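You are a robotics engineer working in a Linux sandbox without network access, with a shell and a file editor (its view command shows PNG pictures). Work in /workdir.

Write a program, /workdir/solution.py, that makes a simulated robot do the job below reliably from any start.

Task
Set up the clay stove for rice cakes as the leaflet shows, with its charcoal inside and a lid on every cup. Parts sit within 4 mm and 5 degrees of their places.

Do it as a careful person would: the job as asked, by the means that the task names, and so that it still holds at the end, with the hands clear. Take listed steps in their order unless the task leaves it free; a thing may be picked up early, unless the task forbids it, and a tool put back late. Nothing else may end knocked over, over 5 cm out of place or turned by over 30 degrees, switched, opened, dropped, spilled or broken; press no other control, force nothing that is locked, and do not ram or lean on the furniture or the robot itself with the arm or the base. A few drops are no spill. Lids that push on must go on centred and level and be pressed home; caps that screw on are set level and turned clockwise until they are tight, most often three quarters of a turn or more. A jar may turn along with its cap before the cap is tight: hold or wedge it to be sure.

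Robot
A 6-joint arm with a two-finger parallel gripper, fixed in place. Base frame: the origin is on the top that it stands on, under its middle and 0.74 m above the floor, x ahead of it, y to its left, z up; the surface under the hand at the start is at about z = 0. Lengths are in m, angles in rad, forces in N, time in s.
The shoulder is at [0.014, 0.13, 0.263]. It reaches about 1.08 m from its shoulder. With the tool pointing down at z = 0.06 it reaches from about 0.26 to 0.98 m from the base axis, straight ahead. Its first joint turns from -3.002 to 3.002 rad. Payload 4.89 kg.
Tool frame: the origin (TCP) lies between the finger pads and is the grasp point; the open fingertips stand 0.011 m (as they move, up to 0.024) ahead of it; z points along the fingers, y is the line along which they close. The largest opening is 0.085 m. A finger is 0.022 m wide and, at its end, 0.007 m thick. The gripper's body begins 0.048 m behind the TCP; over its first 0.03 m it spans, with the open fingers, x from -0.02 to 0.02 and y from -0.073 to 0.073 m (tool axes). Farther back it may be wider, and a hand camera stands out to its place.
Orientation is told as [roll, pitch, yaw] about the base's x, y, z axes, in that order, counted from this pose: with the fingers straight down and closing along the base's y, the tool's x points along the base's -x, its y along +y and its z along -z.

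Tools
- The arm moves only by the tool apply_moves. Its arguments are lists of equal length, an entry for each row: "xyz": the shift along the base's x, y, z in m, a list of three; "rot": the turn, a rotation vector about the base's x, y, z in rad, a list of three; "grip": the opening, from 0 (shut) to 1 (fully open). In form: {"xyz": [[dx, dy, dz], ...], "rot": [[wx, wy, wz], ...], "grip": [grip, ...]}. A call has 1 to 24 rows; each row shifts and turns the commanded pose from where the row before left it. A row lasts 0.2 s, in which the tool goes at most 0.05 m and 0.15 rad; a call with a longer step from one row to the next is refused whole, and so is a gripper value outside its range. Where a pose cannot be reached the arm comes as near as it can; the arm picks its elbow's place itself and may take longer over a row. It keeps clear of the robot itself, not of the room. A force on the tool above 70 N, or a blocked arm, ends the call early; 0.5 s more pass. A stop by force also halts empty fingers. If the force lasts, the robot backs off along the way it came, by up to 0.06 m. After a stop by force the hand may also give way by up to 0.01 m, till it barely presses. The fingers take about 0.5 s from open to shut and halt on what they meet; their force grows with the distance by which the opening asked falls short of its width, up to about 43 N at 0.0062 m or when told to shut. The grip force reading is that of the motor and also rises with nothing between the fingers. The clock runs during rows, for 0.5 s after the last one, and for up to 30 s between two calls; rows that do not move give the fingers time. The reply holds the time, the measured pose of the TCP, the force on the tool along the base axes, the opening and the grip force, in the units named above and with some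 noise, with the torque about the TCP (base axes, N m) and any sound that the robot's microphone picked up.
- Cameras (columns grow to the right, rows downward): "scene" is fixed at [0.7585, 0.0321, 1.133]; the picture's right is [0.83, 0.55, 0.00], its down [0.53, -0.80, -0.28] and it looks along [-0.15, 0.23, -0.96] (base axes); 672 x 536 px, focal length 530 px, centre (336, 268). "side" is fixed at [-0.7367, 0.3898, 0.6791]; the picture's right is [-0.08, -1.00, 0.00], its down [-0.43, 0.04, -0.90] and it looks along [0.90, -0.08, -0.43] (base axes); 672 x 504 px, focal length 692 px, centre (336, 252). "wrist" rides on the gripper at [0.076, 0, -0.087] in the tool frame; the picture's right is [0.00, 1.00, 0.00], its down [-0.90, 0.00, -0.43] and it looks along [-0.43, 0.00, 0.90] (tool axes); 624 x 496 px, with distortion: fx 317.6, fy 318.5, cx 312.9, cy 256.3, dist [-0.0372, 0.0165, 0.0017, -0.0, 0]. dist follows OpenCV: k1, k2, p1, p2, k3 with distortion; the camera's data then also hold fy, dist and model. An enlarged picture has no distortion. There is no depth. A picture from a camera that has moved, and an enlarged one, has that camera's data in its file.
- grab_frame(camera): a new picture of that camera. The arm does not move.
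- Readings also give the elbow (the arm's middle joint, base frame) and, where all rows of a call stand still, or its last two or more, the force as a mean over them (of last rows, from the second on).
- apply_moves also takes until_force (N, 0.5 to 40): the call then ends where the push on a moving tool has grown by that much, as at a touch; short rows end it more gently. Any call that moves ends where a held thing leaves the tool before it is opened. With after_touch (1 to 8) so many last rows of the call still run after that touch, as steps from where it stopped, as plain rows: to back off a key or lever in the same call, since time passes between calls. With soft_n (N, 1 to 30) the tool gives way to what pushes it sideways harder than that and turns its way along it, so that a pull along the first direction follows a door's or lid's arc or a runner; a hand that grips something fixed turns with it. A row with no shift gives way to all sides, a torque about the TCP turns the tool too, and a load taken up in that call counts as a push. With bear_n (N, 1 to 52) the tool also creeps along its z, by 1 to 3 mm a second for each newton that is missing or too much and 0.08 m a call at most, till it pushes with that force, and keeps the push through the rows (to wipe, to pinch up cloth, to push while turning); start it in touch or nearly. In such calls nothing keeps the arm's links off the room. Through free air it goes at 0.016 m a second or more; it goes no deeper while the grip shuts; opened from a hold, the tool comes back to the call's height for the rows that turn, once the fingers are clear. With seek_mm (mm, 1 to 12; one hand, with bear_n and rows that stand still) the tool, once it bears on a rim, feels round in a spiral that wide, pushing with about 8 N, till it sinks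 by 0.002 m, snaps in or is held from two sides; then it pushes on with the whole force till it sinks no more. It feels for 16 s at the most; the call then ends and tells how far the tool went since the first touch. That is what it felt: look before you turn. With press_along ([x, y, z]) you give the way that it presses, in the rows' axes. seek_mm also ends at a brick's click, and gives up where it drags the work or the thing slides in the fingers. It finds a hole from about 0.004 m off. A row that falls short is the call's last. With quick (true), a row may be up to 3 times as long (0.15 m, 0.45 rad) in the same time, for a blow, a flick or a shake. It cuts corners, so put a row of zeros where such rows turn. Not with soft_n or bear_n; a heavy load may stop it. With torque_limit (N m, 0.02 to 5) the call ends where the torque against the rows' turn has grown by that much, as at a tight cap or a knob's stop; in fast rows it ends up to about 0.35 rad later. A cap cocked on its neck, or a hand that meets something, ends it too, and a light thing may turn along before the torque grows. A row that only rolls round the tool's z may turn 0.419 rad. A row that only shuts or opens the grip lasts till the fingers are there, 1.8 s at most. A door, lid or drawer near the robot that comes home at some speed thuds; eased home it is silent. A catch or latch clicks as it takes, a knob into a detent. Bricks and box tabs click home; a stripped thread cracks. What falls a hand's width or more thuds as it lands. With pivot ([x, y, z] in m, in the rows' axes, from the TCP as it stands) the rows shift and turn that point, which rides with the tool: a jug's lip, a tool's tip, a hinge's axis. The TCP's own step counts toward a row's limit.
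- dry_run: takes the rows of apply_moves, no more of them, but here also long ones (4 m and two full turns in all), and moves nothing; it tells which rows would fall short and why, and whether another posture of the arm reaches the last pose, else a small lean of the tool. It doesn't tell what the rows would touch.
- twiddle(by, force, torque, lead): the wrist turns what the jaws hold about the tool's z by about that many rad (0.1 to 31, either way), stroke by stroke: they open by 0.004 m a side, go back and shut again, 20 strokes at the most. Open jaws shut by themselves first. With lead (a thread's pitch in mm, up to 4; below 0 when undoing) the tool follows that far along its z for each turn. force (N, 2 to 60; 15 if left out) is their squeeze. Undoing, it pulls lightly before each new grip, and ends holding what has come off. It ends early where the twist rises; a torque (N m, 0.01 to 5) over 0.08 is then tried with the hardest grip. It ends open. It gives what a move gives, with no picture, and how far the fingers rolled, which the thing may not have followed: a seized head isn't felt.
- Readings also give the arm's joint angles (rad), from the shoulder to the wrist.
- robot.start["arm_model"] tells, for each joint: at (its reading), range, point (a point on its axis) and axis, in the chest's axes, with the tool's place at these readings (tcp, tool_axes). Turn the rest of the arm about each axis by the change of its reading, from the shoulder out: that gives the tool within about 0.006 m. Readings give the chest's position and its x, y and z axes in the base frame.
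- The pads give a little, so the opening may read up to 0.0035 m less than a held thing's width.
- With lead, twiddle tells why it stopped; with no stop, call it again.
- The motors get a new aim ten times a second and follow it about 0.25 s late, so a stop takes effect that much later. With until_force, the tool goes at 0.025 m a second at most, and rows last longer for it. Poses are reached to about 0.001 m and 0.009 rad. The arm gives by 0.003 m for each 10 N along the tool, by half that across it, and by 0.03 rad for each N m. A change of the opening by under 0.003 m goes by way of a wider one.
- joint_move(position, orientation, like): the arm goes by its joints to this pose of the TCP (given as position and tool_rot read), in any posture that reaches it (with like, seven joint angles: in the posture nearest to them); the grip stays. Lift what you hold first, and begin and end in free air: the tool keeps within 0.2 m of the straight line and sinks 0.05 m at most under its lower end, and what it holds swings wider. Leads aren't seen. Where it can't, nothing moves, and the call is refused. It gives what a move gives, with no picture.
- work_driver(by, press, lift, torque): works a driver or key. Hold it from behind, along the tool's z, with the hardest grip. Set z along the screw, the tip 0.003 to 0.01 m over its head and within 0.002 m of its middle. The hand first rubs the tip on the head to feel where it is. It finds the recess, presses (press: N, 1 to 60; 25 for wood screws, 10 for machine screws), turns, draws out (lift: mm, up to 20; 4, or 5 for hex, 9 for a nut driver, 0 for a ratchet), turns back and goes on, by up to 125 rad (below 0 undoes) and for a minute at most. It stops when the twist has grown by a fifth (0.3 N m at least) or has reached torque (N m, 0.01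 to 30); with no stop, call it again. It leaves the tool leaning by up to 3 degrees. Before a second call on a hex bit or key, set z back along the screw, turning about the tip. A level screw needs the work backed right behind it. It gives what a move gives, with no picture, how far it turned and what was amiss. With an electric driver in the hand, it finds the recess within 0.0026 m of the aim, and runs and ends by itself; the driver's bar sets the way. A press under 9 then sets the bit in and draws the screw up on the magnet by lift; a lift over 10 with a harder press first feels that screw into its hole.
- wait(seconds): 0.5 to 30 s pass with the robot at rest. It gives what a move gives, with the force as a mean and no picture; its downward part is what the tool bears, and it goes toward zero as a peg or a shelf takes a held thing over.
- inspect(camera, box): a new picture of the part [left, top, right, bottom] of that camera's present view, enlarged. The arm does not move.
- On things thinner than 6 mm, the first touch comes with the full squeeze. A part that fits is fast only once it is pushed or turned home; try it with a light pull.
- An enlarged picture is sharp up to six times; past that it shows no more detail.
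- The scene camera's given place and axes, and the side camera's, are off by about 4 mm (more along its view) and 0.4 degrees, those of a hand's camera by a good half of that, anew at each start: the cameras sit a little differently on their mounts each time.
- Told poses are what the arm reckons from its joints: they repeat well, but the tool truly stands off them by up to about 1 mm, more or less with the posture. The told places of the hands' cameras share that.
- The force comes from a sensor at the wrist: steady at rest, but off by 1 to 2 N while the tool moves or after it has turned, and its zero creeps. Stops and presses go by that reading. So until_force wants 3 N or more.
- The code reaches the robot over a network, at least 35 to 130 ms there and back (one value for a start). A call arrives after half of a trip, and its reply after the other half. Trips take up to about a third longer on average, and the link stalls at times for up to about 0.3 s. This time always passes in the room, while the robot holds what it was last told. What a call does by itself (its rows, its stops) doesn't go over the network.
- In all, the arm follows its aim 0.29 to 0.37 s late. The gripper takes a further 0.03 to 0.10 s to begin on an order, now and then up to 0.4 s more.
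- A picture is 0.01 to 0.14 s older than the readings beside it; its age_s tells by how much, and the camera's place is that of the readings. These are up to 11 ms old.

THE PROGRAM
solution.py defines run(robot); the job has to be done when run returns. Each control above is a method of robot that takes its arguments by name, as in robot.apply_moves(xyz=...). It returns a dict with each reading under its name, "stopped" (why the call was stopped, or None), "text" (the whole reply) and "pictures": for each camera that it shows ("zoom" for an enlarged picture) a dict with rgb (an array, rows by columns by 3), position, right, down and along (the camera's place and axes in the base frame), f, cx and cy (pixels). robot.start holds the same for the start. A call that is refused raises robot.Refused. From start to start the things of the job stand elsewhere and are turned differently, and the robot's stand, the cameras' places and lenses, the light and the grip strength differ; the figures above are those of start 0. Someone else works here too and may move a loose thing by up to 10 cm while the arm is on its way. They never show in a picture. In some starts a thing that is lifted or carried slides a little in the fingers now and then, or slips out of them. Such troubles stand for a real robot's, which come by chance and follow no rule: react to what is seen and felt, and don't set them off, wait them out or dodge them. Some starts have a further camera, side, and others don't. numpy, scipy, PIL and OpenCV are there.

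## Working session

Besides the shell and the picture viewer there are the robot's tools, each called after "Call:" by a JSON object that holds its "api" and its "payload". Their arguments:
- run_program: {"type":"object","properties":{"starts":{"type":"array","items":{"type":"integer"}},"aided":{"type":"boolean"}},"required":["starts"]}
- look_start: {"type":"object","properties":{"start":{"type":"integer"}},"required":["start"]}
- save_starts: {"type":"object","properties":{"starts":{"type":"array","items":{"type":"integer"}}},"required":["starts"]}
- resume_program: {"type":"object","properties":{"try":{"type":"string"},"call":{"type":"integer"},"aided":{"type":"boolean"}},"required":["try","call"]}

Start 0 reads:
clock: 0.0
position: [0.3628, 0.2494, 0.3898]
tool_rot: [0.002, 0.0, 0.0]
ft_force: [0.0, 0.0, 0.0]
ft_torque: [0.0, 0.0, 0.0]
finger_gap: 0.0851
finger_force: 0.0
joint angles: [0.339, -0.29, 0.0, 1.958, 1.669, 1.569, 0.339]
elbow: [-0.0571, -0.0338, 0.67]
chest position: [0.0001, -0.0002, 0.2632]
chest axes: [[1.0, 0.0, 0.0], [0.0, 1.0, 0.0], [0.0, 0.0, 1.0]]
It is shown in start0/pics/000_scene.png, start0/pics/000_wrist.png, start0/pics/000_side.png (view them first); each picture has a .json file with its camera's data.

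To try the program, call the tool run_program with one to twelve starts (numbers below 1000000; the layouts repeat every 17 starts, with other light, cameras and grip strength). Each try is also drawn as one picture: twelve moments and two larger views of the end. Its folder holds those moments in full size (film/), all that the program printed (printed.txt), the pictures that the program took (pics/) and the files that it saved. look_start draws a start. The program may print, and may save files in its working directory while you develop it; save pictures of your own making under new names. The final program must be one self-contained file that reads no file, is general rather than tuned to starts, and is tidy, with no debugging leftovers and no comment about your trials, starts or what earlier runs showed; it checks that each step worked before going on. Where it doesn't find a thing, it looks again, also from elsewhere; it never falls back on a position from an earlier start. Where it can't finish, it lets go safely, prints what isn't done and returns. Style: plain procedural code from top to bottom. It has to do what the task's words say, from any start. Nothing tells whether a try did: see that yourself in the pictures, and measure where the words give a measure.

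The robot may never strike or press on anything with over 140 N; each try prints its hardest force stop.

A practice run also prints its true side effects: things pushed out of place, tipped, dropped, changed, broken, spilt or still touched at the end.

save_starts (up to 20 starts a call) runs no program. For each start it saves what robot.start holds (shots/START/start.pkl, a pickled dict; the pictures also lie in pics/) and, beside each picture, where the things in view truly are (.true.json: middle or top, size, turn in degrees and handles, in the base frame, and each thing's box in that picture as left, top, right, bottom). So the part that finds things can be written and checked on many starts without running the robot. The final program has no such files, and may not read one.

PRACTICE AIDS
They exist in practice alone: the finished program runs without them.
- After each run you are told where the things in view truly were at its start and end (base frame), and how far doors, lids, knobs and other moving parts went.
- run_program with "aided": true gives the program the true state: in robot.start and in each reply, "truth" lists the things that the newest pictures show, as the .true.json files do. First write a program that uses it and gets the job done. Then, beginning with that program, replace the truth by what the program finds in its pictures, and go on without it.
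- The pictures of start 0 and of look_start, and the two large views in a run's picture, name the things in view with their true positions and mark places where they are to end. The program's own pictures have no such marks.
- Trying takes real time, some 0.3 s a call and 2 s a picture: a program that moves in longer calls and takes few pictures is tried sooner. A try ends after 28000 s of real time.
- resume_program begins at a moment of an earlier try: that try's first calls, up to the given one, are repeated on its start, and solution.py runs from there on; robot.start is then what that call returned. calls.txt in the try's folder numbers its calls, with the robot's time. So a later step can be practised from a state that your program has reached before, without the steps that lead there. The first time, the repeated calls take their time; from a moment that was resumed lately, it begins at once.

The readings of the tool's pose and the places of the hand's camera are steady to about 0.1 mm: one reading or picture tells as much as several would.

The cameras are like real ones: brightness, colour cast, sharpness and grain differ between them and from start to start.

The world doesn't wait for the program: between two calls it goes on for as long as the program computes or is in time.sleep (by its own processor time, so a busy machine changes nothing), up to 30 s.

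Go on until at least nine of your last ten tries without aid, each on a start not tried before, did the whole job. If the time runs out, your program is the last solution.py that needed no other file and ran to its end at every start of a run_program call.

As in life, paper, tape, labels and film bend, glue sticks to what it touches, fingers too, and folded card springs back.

```bash
cd /workdir; ls -laR . | head -50; for f in start0/pics/*.json; do echo $f; cat $f; echo; done; nproc; free -g; python3 -c "import cv2, scipy, numpy; print(cv2.__version__, scipy.__version__, numpy.__version__)"
```

```text
.:
total 16
drwxr-xr-x  4 agent agent 4096 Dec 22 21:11 .
drwxr-xr-x 22 root  root  4096 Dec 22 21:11 ..
drwxr-xr-x  2 agent agent 4096 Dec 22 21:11 pics
drwxr-xr-x  3 agent agent 4096 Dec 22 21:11 start0

./pics:
total 8
drwxr-xr-x 2 agent agent 4096 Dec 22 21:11 .
drwxr-xr-x 4 agent agent 4096 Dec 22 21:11 ..

./start0:
total 12
drwxr-xr-x 3 agent agent 4096 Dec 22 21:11 .
drwxr-xr-x 4 agent agent 4096 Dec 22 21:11 ..
drwxr-xr-x 2 agent agent 4096 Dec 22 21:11 pics

./start0/pics:
total 1364
drwxr-xr-x 2 agent agent   4096 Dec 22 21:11 .
drwxr-xr-x 3 agent agent   4096 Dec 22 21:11 ..
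-rw-r--r-- 1 agent agent    195 Jan  1  1970 000_scene.json
-rw-r--r-- 1 agent agent 480168 Jan  1  1970 000_scene.png
-rw-r--r-- 1 agent agent    200 Jan  1  1970 000_side.json
-rw-r--r-- 1 agent agent 494466 Jan  1  1970 000_side.png
-rw-r--r-- 1 agent agent    268 Jan  1  1970 000_wrist.json
-rw-r--r-- 1 agent agent 393590 Jan  1  1970 000_wrist.png
start0/pics/000_scene.json
{"position": [0.7585, 0.0321, 1.133], "right": [0.8343, 0.5513, 0.0], "down": [0.5298, -0.8018, -0.2764], "along": [-0.1524, 0.2306, -0.961], "f": 529.9, "cx": 336.0, "cy": 268.0, "age_s": 0.063}
start0/pics/000_side.json
{"position": [-0.7367, 0.3898, 0.6791], "right": [-0.0835, -0.9965, 0.0], "down": [-0.4284, 0.0359, -0.9029], "along": [0.8997, -0.0754, -0.4299], "f": 692.4, "cx": 336.0, "cy": 252.0, "age_s": 0.046}
start0/pics/000_wrist.json
{"position": [0.2857, 0.25, 0.477], "right": [-0.0019, 1.0, 0.0022], "down": [0.9025, 0.0009, 0.4307], "along": [0.4307, 0.0028, -0.9025], "f": 317.6, "cx": 312.9, "cy": 256.3, "fy": 318.5, "dist": [-0.0372, 0.0165, 0.0017, -0.0, 0], "model": "radial", "age_s": 0.024}
2
               total        used        free      shared  buff/cache   available
Mem:               3           0           3           0           0           3
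Swap:              0           0           0
4.12.0 1.16.1 2.3.5
```

View /workdir/start0/pics/000_scene.png

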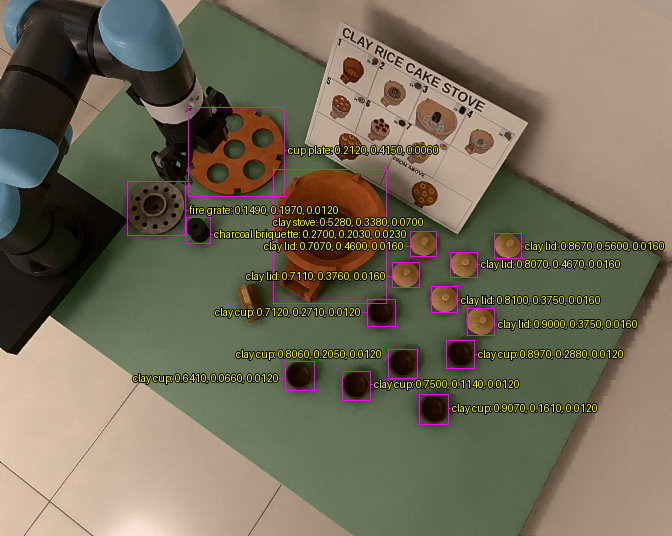

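View /workdir/start0/pics/000_wrist.png

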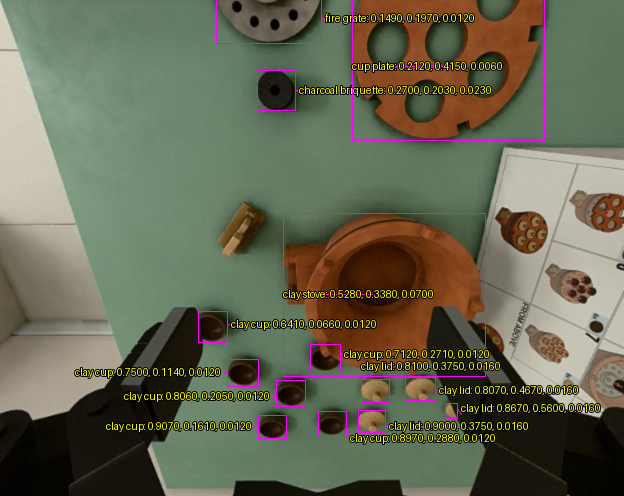

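View /workdir/start0/pics/000_side.png

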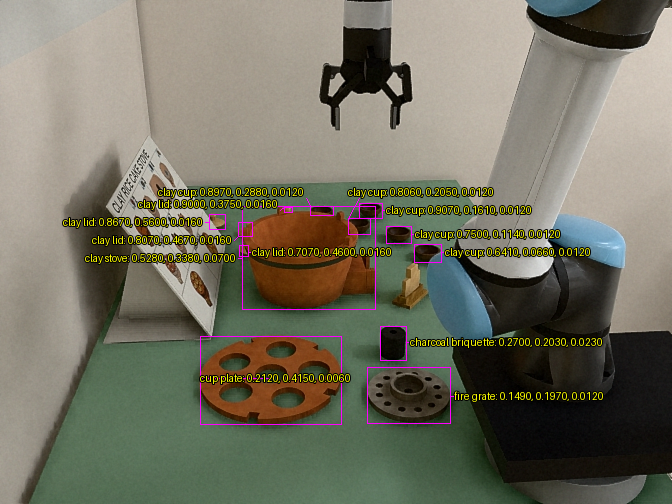

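Call:
{"api": "save_starts", "payload": {"starts": [0,1,2,3,4,5,6,7,8,9,10,11,12,13,14,15,16]}}

```text
shots/0: start.pkl, pics/000_scene.true.json, pics/000_wrist.true.json, pics/000_side.true.json
shots/1: start.pkl, pics/000_scene.true.json, pics/000_wrist.true.json, pics/000_side.true.json
shots/2: start.pkl, pics/000_scene.true.json, pics/000_wrist.true.json, pics/000_side.true.json
shots/3: start.pkl, pics/000_scene.true.json, pics/000_wrist.true.json, pics/000_side.true.json
shots/4: start.pkl, pics/000_scene.true.json, pics/000_wrist.true.json, pics/000_side.true.json
shots/5: start.pkl, pics/000_scene.true.json, pics/000_wrist.true.json, pics/000_side.true.json
shots/6: start.pkl, pics/000_scene.true.json, pics/000_wrist.true.json, pics/000_side.true.json
shots/7: start.pkl, pics/000_scene.true.json, pics/000_wrist.true.json, pics/000_side.true.json
shots/8: start.pkl, pics/000_scene.true.json, pics/000_wrist.true.json, pics/000_side.true.json
shots/9: start.pkl, pics/000_scene.true.json, pics/000_wrist.true.json, pics/000_side.true.json
shots/10: start.pkl, pics/000_scene.true.json, pics/000_wrist.true.json, pics/000_side.true.json
shots/11: start.pkl, pics/000_scene.true.json, pics/000_wrist.true.json, pics/000_side.true.json
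shots/12: start.pkl, pics/000_scene.true.json, pics/000_wrist.true.json, pics/000_side.true.json
shots/13: start.pkl, pics/000_scene.true.json, pics/000_wrist.true.json, pics/000_side.true.json
shots/14: start.pkl, pics/000_scene.true.json, pics/000_wrist.true.json, pics/000_side.true.json
shots/15: start.pkl, pics/000_scene.true.json, pics/000_wrist.true.json, pics/000_side.true.json
shots/16: start.pkl, pics/000_scene.true.json, pics/000_wrist.true.json, pics/000_side.true.json
```

```bash
cd /workdir; cat > solution.py <<'EOF'
def run(robot):
    print(robot.start.keys())
    print(robot.start["text"])
    print(robot.start["arm_model"])
    print(robot.start.get("truth"))
    for box in ([300,15,535,240],[325,35,425,120],[400,75,510,170],[310,75,410,170],[380,115,490,230],[260,160,400,310],[220,270,280,330],[120,100,300,250]):
        r = robot.inspect(camera="scene", box=box)
        print(r["text"], {k:v for k,v in r["pictures"]["zoom"].items() if k!="rgb"}, r["pictures"]["zoom"]["rgb"].shape)
    for box in ([230,190,390,320],[380,250,440,320],[190,320,460,440],[380,215,450,270]):
        r = robot.inspect(camera="side", box=box)
    for box in ([270,200,500,390],[200,190,290,270]):
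        r = robot.inspect(camera="wrist", box=box)
        print(r["text"], {k:v for k,v in r["pictures"]["zoom"].items() if k!="rgb"}, r["pictures"]["zoom"]["rgb"].shape)
EOF
```

```text
(no output)
```

Call:
{"api": "run_program", "payload": {"starts": [0], "aided": true}}

```text
start 0: the program ran to its end; ended at 1 s after 14 calls; force stops 0; side effects: none; picture: runs/002_start0/film.png
truly, at the start (base frame, m): clay stove middle [0.528, 0.338, 0.07], turned 2.0 degrees; fire grate middle [0.149, 0.197, 0.012], turned 8.0 degrees; charcoal briquette middle [0.27, 0.203, 0.023], turned -5.0 degrees; cup plate middle [0.212, 0.415, 0.006], turned 4.0 degrees; clay cup middle [0.641, 0.066, 0.012], turned -3.0 degrees; clay lid middle [0.711, 0.376, 0.016], turned -5.0 degrees; clay cup middle [0.75, 0.114, 0.012], turned 13.0 degrees; clay lid middle [0.81, 0.375, 0.016], turned 25.0 degrees; clay cup middle [0.907, 0.161, 0.012], turned 47.0 degrees; clay lid middle [0.9, 0.375, 0.016], turned 50.0 degrees; clay cup middle [0.712, 0.271, 0.012], turned 111.0 degrees; clay lid middle [0.707, 0.46, 0.016], turned 79.0 degrees; clay cup middle [0.806, 0.205, 0.012], turned 150.0 degrees; clay lid middle [0.807, 0.467, 0.016], turned 98.0 degrees; clay cup middle [0.897, 0.288, 0.012], turned 179.0 degrees; clay lid middle [0.867, 0.56, 0.016], turned 136.0 degrees
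truly, at the end (base frame, m): clay stove middle [0.528, 0.338, 0.07], turned 2.0 degrees; fire grate middle [0.149, 0.197, 0.012], turned 8.0 degrees; charcoal briquette middle [0.27, 0.203, 0.023], turned -5.0 degrees; cup plate middle [0.212, 0.415, 0.006], turned 4.0 degrees; clay cup middle [0.641, 0.066, 0.012], turned -3.0 degrees; clay lid middle [0.711, 0.376, 0.016], turned -5.0 degrees; clay cup middle [0.75, 0.114, 0.012], turned 13.0 degrees; clay lid middle [0.81, 0.375, 0.016], turned 25.0 degrees; clay cup middle [0.907, 0.161, 0.012], turned 47.0 degrees; clay lid middle [0.9, 0.375, 0.016], turned 50.0 degrees; clay cup middle [0.712, 0.271, 0.012], turned 111.0 degrees; clay lid middle [0.707, 0.46, 0.016], turned 79.0 degrees; clay cup middle [0.806, 0.205, 0.012], turned 150.0 degrees; clay lid middle [0.807, 0.467, 0.016], turned 98.0 degrees; clay cup middle [0.897, 0.288, 0.012], turned 179.0 degrees; clay lid middle [0.867, 0.56, 0.016], turned 136.0 degrees
 0.5298, -0.8018, -0.2764]), 'along': array([-0.1524,  0.2306, -0.961 ]), 'f': 3341.3, 'cx': 90.1, 'cy': 1469.3, 'age_s': 0.07} (536, 672, 3)
5.64 times; it has an f, cx and cy of its own {'position': array([0.7585, 0.0321, 1.133 ]), 'right': array([0.8343, 0.5513, 0.    ]), 'down': array([ 0.5298, -0.8018, -0.2764]), 'along': array([-0.1524,  0.2306, -0.961 ]), 'f': 2989.6, 'cx': -335.4, 'cy': 1088.9, 'age_s': 0.073} (536, 672, 3)
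5.64 times; it has an f, cx and cy of its own {'position': array([0.7585, 0.0321, 1.133 ]), 'right': array([0.8343, 0.5513, 0.    ]), 'down': array([ 0.5298, -0.8018, -0.2764]), 'along': array([-0.1524,  0.2306, -0.961 ]), 'f': 2989.6, 'cx': 200.6, 'cy': 1088.9, 'age_s': 0.076} (536, 672, 3)
4.66 times; it has an f, cx and cy of its own {'position': array([0.7585, 0.0321, 1.133 ]), 'right': array([0.8343, 0.5513, 0.    ]), 'down': array([ 0.5298, -0.8018, -0.2764]), 'along': array([-0.1524,  0.2306, -0.961 ]), 'f': 2469.6, 'cx': -125.4, 'cy': 713.1, 'age_s': 0.089} (536, 672, 3)
3.57 times; it has an f, cx and cy of its own {'position': array([0.7585, 0.0321, 1.133 ]), 'right': array([0.8343, 0.5513, 0.    ]), 'down': array([ 0.5298, -0.8018, -0.2764]), 'along': array([-0.1524,  0.2306, -0.961 ]), 'f': 1893.4, 'cx': 357.4, 'cy': 385.9, 'age_s': 0.092} (536, 672, 3)
8.93 times; it has an f, cx and cy of its own {'position': array([0.7585, 0.0321, 1.133 ]), 'right': array([0.8343, 0.5513, 0.    ]), 'down': array([ 0.5298, -0.8018, -0.2764]), 'along': array([-0.1524,  0.2306, -0.961 ]), 'f': 4733.5, 'cx': 1104.3, 'cy': -17.9, 'age_s': 0.095} (536, 672, 3)
3.57 times; it has an f, cx and cy of its own {'position': array([0.7585, 0.0321, 1.133 ]), 'right': array([0.8343, 0.5513, 0.    ]), 'down': array([ 0.5298, -0.8018, -0.2764]), 'along': array([-0.1524,  0.2306, -0.961 ]), 'f': 1893.4, 'cx': 786.2, 'cy': 600.3, 'age_s': 0.098} (536, 672, 3)
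2.59 times; it has an f, cx and cy of its own {'position': array([0.2857, 0.25  , 0.477 ]), 'right': array([-0.0019,  1.    ,  0.0022]), 'down': array([9.026e-01, 9.000e-04, 4.306e-01]), 'along': array([ 0.4306,  0.0028, -0.9026]), 'f': 821.8, 'cx': 122.2, 'cy': 147.5, 'age_s': 0.028} (497, 624, 3)
6.18 times; it has an f, cx and cy of its own {'position': array([0.2857, 0.25  , 0.477 ]), 'right': array([-0.0019,  1.    ,  0.0022]), 'down': array([9.025e-01, 8.000e-04, 4.307e-01]), 'along': array([ 0.4307,  0.0028, -0.9025]), 'f': 1964.1, 'cx': 734.2, 'cy': 412.3, 'age_s': 0.031} (497, 624, 3)
```

```bash
cd /workdir; ls -R runs/002_start0; head -c 6000 runs/002_start0/printed.txt; echo; cat shots/0/pics/000_scene.true.json; cat runs/002_start0/calls.txt
```

```text
runs/002_start0:
calls.txt
film
film.png
pics
printed.txt
solution.py

runs/002_start0/film:
00_0s.png
01_0s.png
02_0s.png
03_0s.png
04_0s.png
05_0s.png
06_1s.png
07_1s.png
08_1s.png
09_1s.png
10_1s.png
11_1s.png

runs/002_start0/pics:
000_scene.json
000_scene.png
000_side.json
000_side.png
000_wrist.json
000_wrist.png
001_zoom.json
001_zoom.png
002_zoom.json
002_zoom.png
003_zoom.json
003_zoom.png
004_zoom.json
004_zoom.png
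005_zoom.json
005_zoom.png
006_zoom.json
006_zoom.png
007_zoom.json
007_zoom.png
008_zoom.json
008_zoom.png
009_zoom.json
009_zoom.png
010_zoom.json
010_zoom.png
011_zoom.json
011_zoom.png
012_zoom.json
012_zoom.png
013_zoom.json
013_zoom.png
014_zoom.json
014_zoom.png
dict_keys(['stopped', 'text', 'clock', 'position', 'tool_rot', 'ft_force', 'ft_torque', 'finger_gap', 'finger_force', 'joint angles', 'elbow', 'chest position', 'chest axes', 'truth', 'pictures', 'arm_model'])
clock: 0.0
position: [0.3628, 0.2494, 0.3898]
tool_rot: [0.002, 0.0, 0.0]
ft_force: [0.0, 0.0, 0.0]
ft_torque: [0.0, 0.0, 0.0]
finger_gap: 0.0851
finger_force: 0.0
joint angles: [0.339, -0.29, 0.0, 1.958, 1.669, 1.569, 0.339]
elbow: [-0.0571, -0.0338, 0.67]
chest position: [0.0001, -0.0002, 0.2632]
chest axes: [[1.0, 0.0, 0.0], [0.0, 1.0, 0.0], [0.0, 0.0, 1.0]]
{'at': [0.33859, -0.29025, 0.0, 1.95913, 1.66888, 1.56905, 0.33807], 'range': [[-2.96706, 2.96706], [-1.65806, 1.95477], [0.0, 0.0], [0.03491, 2.86234], [-1.15192, 4.76475], [-2.96706, 2.96706], [-3.05433, 3.05433]], 'point': [[0.06, 0.0, 0.0], [0.0142, 0.1302, 0.0], [0.0142, 0.1302, 0.0], [-0.0571, -0.0338, 0.4073], [0.3109, 0.0958, 0.3689], [0.2687, 0.2156, 0.3689], [0.363, 0.249, 0.2689]], 'axis': [[0.0, 0.0, 1.0], [-0.3322, 0.9432, 0.0], [0.0, 0.0, 0.0], [-0.3322, 0.9432, 0.0], [0.3322, -0.9432, 0.0], [-0.9432, -0.3322, 0.0], [-0.0006, 0.0017, -1.0]], 'slides': [False, False, False, False, False, False, False], 'tcp': [0.3629, 0.2492, 0.1268], 'tool_axes': [[-1.0, -0.0006, 0.0006], [-0.0006, 1.0, 0.0017], [-0.0006, 0.0017, -1.0]]}
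[{'name': 'clay stove', 'centre': [0.528, 0.338, 0.07], 'size': [0.232, 0.263, 0.14], 'yaw': 2.0, 'tilt': 0, 'foot_top_z': [0.0, 0.14]}, {'name': 'fire grate', 'centre': [0.149, 0.197, 0.012], 'size': [0.131, 0.131, 0.024], 'yaw': 8.0, 'tilt': 0, 'foot_top_z': [0.0, 0.024]}, {'name': 'charcoal briquette', 'centre': [0.27, 0.203, 0.023], 'size': [0.044, 0.044, 0.045], 'yaw': -5.0, 'tilt': 0, 'foot_top_z': [0.0, 0.045]}, {'name': 'cup plate', 'centre': [0.212, 0.415, 0.006], 'size': [0.232, 0.232, 0.011], 'yaw': 4.0, 'tilt': 0, 'foot_top_z': [0.0, 0.011]}, {'name': 'clay cup', 'centre': [0.641, 0.066, 0.012], 'size': [0.058, 0.058, 0.024], 'yaw': -3.0, 'tilt': 0, 'foot_top_z': [0.0, 0.024]}, {'name': 'clay lid', 'centre': [0.711, 0.376, 0.016], 'size': [0.058, 0.058, 0.031], 'yaw': -5.0, 'tilt': 0, 'foot_top_z': [0.0, 0.031]}, {'name': 'clay cup', 'centre': [0.75, 0.114, 0.012], 'size': [0.058, 0.058, 0.024], 'yaw': 13.0, 'tilt': 0, 'foot_top_z': [0.0, 0.024]}, {'name': 'clay lid', 'centre': [0.81, 0.375, 0.016], 'size': [0.058, 0.058, 0.031], 'yaw': 25.0, 'tilt': 0, 'foot_top_z': [0.0, 0.031]}, {'name': 'clay cup', 'centre': [0.907, 0.161, 0.012], 'size': [0.058, 0.058, 0.024], 'yaw': 47.0, 'tilt': 0, 'foot_top_z': [0.0, 0.024]}, {'name': 'clay lid', 'centre': [0.9, 0.375, 0.016], 'size': [0.058, 0.058, 0.031], 'yaw': 50.0, 'tilt': 0, 'foot_top_z': [0.0, 0.031]}, {'name': 'clay cup', 'centre': [0.712, 0.271, 0.012], 'size': [0.058, 0.058, 0.024], 'yaw': 111.0, 'tilt': 0, 'foot_top_z': [0.0, 0.024]}, {'name': 'clay lid', 'centre': [0.707, 0.46, 0.016], 'size': [0.058, 0.058, 0.031], 'yaw': 79.0, 'tilt': 0, 'foot_top_z': [0.0, 0.031]}, {'name': 'clay cup', 'centre': [0.806, 0.205, 0.012], 'size': [0.058, 0.058, 0.024], 'yaw': 150.0, 'tilt': 0, 'foot_top_z': [0.0, 0.024]}, {'name':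 'clay lid', 'centre': [0.807, 0.467, 0.016], 'size': [0.058, 0.058, 0.031], 'yaw': 98.0, 'tilt': 0, 'foot_top_z': [0.0, 0.031]}, {'name': 'clay cup', 'centre': [0.897, 0.288, 0.012], 'size': [0.058, 0.058, 0.024], 'yaw': 179.0, 'tilt': 0, 'foot_top_z': [0.0, 0.024]}, {'name': 'clay lid', 'centre': [0.867, 0.56, 0.016], 'size': [0.058, 0.058, 0.031], 'yaw': 136.0, 'tilt': 0, 'foot_top_z': [0.0, 0.031]}]
2.38 times; it has an f, cx and cy of its own {'position': array([0.7585, 0.0321, 1.133 ]), 'right': array([0.8343, 0.5513, 0.    ]), 'down': array([ 0.5298, -0.8018, -0.2764]), 'along': array([-0.1524,  0.2306, -0.961 ]), 'f': 1262.3, 'cx': 141.8, 'cy': 602.7, 'age_s': 0.067} (536, 672, 3)
6.31 times; it has an f, cx and cy of its own {'position': array([0.7585, 0.0321, 1.133 ]), 'right': array([0.8343, 0.5513, 0.    ]), 'down': array([ 0.5298, -0.8018, -0.2764]), 'along': array([-0.1524,  0.2306, -0.961 ]), 'f': 3341.3, 'cx': 90.1, 'cy': 1469.3, 'age_s': 0.07} (536, 672, 3)
5.64 times; it has an f, cx and cy of its own {'position': array([0.7585, 0.0321, 1.133 ]), 'right': array([0.8343, 0.5513, 0.    ]), 'down': array([ 0.5298, -0.8018, -0.2764]), 'along': array([-0.1524,  0.2306, -0.961 ]), 'f': 2989.6, 'cx': -335.4, 'cy': 1088.9, 'age_s': 0.073} (536, 672, 3)
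5.64 times; it has an f, cx and cy of its own {'position': array([0.7585, 0.0321, 1.133 ]), 'right': array([0.8343, 0.5513, 0.    ]), 'down': array([ 0.5298, -0.8018, -0.2764]), 'along': array([-0.1524,  0.2306, -0.961 ]), 'f': 2989.6, 'cx': 200.6, 'cy': 1088.9, 'age_s': 0.076} (536, 672, 3)
4.66 times; it has an f, cx and cy of its own {'position': array([0.7585, 0.0321, 1.133 ]), 'right': array([0.8343, 0.5513, 0.    ]), 'down': array([ 0.5298, -0.8018, -0.2764]), 'along': array([-0.1524,  0.2306, -0.961 ]), 'f': 2469.6, 'cx': -125.4, 'cy': 713.1, 'age_s': 0.089} (536, 672, 3)
3.57 times; it has an f, cx and cy of its own {'position': array([0.7585, 0.0321, 1.133 ]), 'right': array([0.8343, 0.5513, 0.    ]), 'down': array([ 0.5298, -0.8018, -0.2764]), 'along': array([-0.1524,  0.2306, -0.961 ]), 'f': 1893.4, 'cx': 357.4, 'cy': 385.9, 'age_s': 0.092} (536, 672, 3)
8.93 times; it has an f, cx and cy of its own {'position': array([0.7585, 0.0321, 1.133 ]), 'right': array([0.8343, 0.5513, 0.    ]), 'down': array([ 0.5298, -0.8018, -0.2764]), 'along': array([-0.1524,  0.2306, -0.961 ]), 'f': 4733.5, 'cx': 1104.3, 'cy': -17.9, 'age_s': 0.095} (536, 672, 3)
3.57 times; it has an f, cx and cy of its own {'position': array([0.7585, 0.0321, 1.133 ]), 'right': array([0.8343, 0.5513, 0.    ]), 'down': array([ 0.5298, -0.8018, -0.2764]), 'along': array([-0.1524,  0.2306, -0.961 ]), 'f': 1893.4, 'cx': 786.2, 'cy': 600.3, 'age_s': 0.098} (536, 672, 3)
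2.59 times; it has an f, cx and cy of its own {'position': array([0.2857, 0.25  , 0.477 ]), 'right': array([-0.0019,  1.    , 
{"time_s": 0.0, "things": [{"name": "clay stove", "centre": [0.528, 0.338, 0.07], "size": [0.232, 0.263, 0.14], "yaw": 2.0, "tilt": 0, "foot_top_z": [0.0, 0.14], "box": [273, 169, 386, 303]}, {"name": "fire grate", "centre": [0.149, 0.197, 0.012], "size": [0.131, 0.131, 0.024], "yaw": 8.0, "tilt": 0, "foot_top_z": [0.0, 0.024], "box": [127, 181, 185, 235]}, {"name": "charcoal briquette", "centre": [0.27, 0.203, 0.023], "size": [0.044, 0.044, 0.045], "yaw": -5.0, "tilt": 0, "foot_top_z": [0.0, 0.045], "box": [186, 217, 210, 243]}, {"name": "cup plate", "centre": [0.212, 0.415, 0.006], "size": [0.232, 0.232, 0.011], "yaw": 4.0, "tilt": 0, "foot_top_z": [0.0, 0.011], "box": [188, 107, 284, 196]}, {"name": "clay cup", "centre": [0.641, 0.066, 0.012], "size": [0.058, 0.058, 0.024], "yaw": -3.0, "tilt": 0, "foot_top_z": [0.0, 0.024], "box": [285, 361, 314, 390]}, {"name": "clay lid", "centre": [0.711, 0.376, 0.016], "size": [0.058, 0.058, 0.031], "yaw": -5.0, "tilt": 0, "foot_top_z": [0.0, 0.031], "box": [392, 262, 419, 287]}, {"name": "clay cup", "centre": [0.75, 0.114, 0.012], "size": [0.058, 0.058, 0.024], "yaw": 13.0, "tilt": 0, "foot_top_z": [0.0, 0.024], "box": [342, 371, 370, 400]}, {"name": "clay lid", "centre": [0.81, 0.375, 0.016], "size": [0.058, 0.058, 0.031], "yaw": 25.0, "tilt": 0, "foot_top_z": [0.0, 0.031], "box": [431, 286, 457, 312]}, {"name": "clay cup", "centre": [0.907, 0.161, 0.012], "size": [0.058, 0.058, 0.024], "yaw": 47.0, "tilt": 0, "foot_top_z": [0.0, 0.024], "box": [419, 394, 448, 424]}, {"name": "clay lid", "centre": [0.9, 0.375, 0.016], "size": [0.058, 0.058, 0.031], "yaw": 50.0, "tilt": 0, "foot_top_z": [0.0, 0.031], "box":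 [467, 308, 494, 335]}, {"name": "clay cup", "centre": [0.712, 0.271, 0.012], "size": [0.058, 0.058, 0.024], "yaw": 111.0, "tilt": 0, "foot_top_z": [0.0, 0.024], "box": [367, 299, 395, 326]}, {"name": "clay lid", "centre": [0.707, 0.46, 0.016], "size": [0.058, 0.058, 0.031], "yaw": 79.0, "tilt": 0, "foot_top_z": [0.0, 0.031], "box": [410, 231, 436, 256]}, {"name": "clay cup", "centre": [0.806, 0.205, 0.012], "size": [0.058, 0.058, 0.024], "yaw": 150.0, "tilt": 0, "foot_top_z": [0.0, 0.024], "box": [388, 349, 417, 378]}, {"name": "clay lid", "centre": [0.807, 0.467, 0.016], "size": [0.058, 0.058, 0.031], "yaw": 98.0, "tilt": 0, "foot_top_z": [0.0, 0.031], "box": [450, 252, 477, 277]}, {"name": "clay cup", "centre": [0.897, 0.288, 0.012], "size": [0.058, 0.058, 0.024], "yaw": 179.0, "tilt": 0, "foot_top_z": [0.0, 0.024], "box": [446, 340, 474, 368]}, {"name": "clay lid", "centre": [0.867, 0.56, 0.016], "size": [0.058, 0.058, 0.031], "yaw": 136.0, "tilt": 0, "foot_top_z": [0.0, 0.031], "box": [494, 233, 521, 258]}]}1 0.1 s inspect
2 0.1 s inspect
3 0.2 s inspect
4 0.3 s inspect
5 0.4 s inspect
6 0.4 s inspect
7 0.5 s inspect
8 0.6 s inspect
9 0.7 s inspect
10 0.7 s inspect
11 0.8 s inspect
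12 0.9 s inspect
13 0.9 s inspect
14 1.0 s inspect
```

View /workdir/runs/002_start0/pics/001_zoom.png

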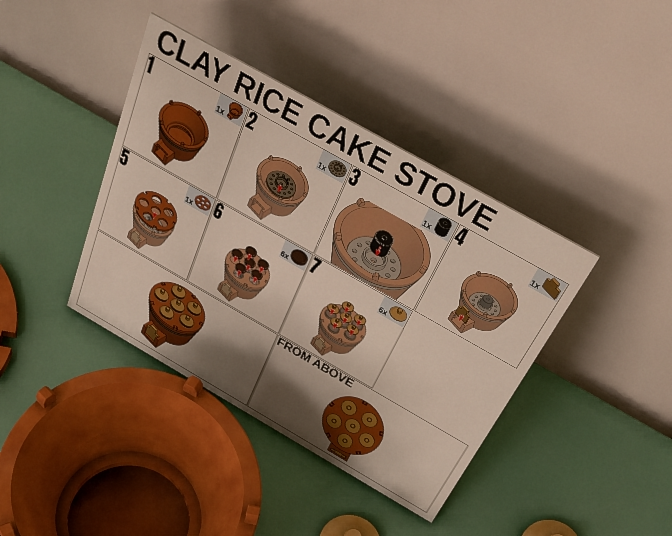

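```bash
cd /workdir; mkdir -p dev; cat > dev/montage.py <<'EOF'
import sys, cv2, numpy as np
def montage(files, out, cols=2, w=None, label=True):
    ims=[cv2.imread(f) if isinstance(f,str) else f for f in files]
    if w: ims=[cv2.resize(i,(w,int(i.shape[0]*w/i.shape[1])),interpolation=cv2.INTER_AREA) for i in ims]
    H=max(i.shape[0] for i in ims); W=max(i.shape[1] for i in ims)
    rows=(len(ims)+cols-1)//cols
    M=np.zeros((rows*H,cols*W,3),np.uint8)
    for k,i in enumerate(ims):
        r,c=divmod(k,cols)
        M[r*H:r*H+i.shape[0],c*W:c*W+i.shape[1]]=i
        if label and isinstance(files[k],str):
            cv2.putText(M,files[k][-34:],(c*W+3,r*H+12),0,0.4,(0,255,255),1)
    cv2.imwrite(out,M)
if __name__=="__main__":
    montage(sys.argv[4:],sys.argv[1],int(sys.argv[2]),int(sys.argv[3]) or None)
EOF
P=runs/002_start0/pics; python3 dev/montage.py /tmp/m1.png 2 0 $P/00[2-5]_zoom.png;  python3 dev/montage.py /tmp/m2.png 3 0 $P/00[6-9]_zoom.png $P/01[0-4]_zoom.png
```

```text
(no output)
```

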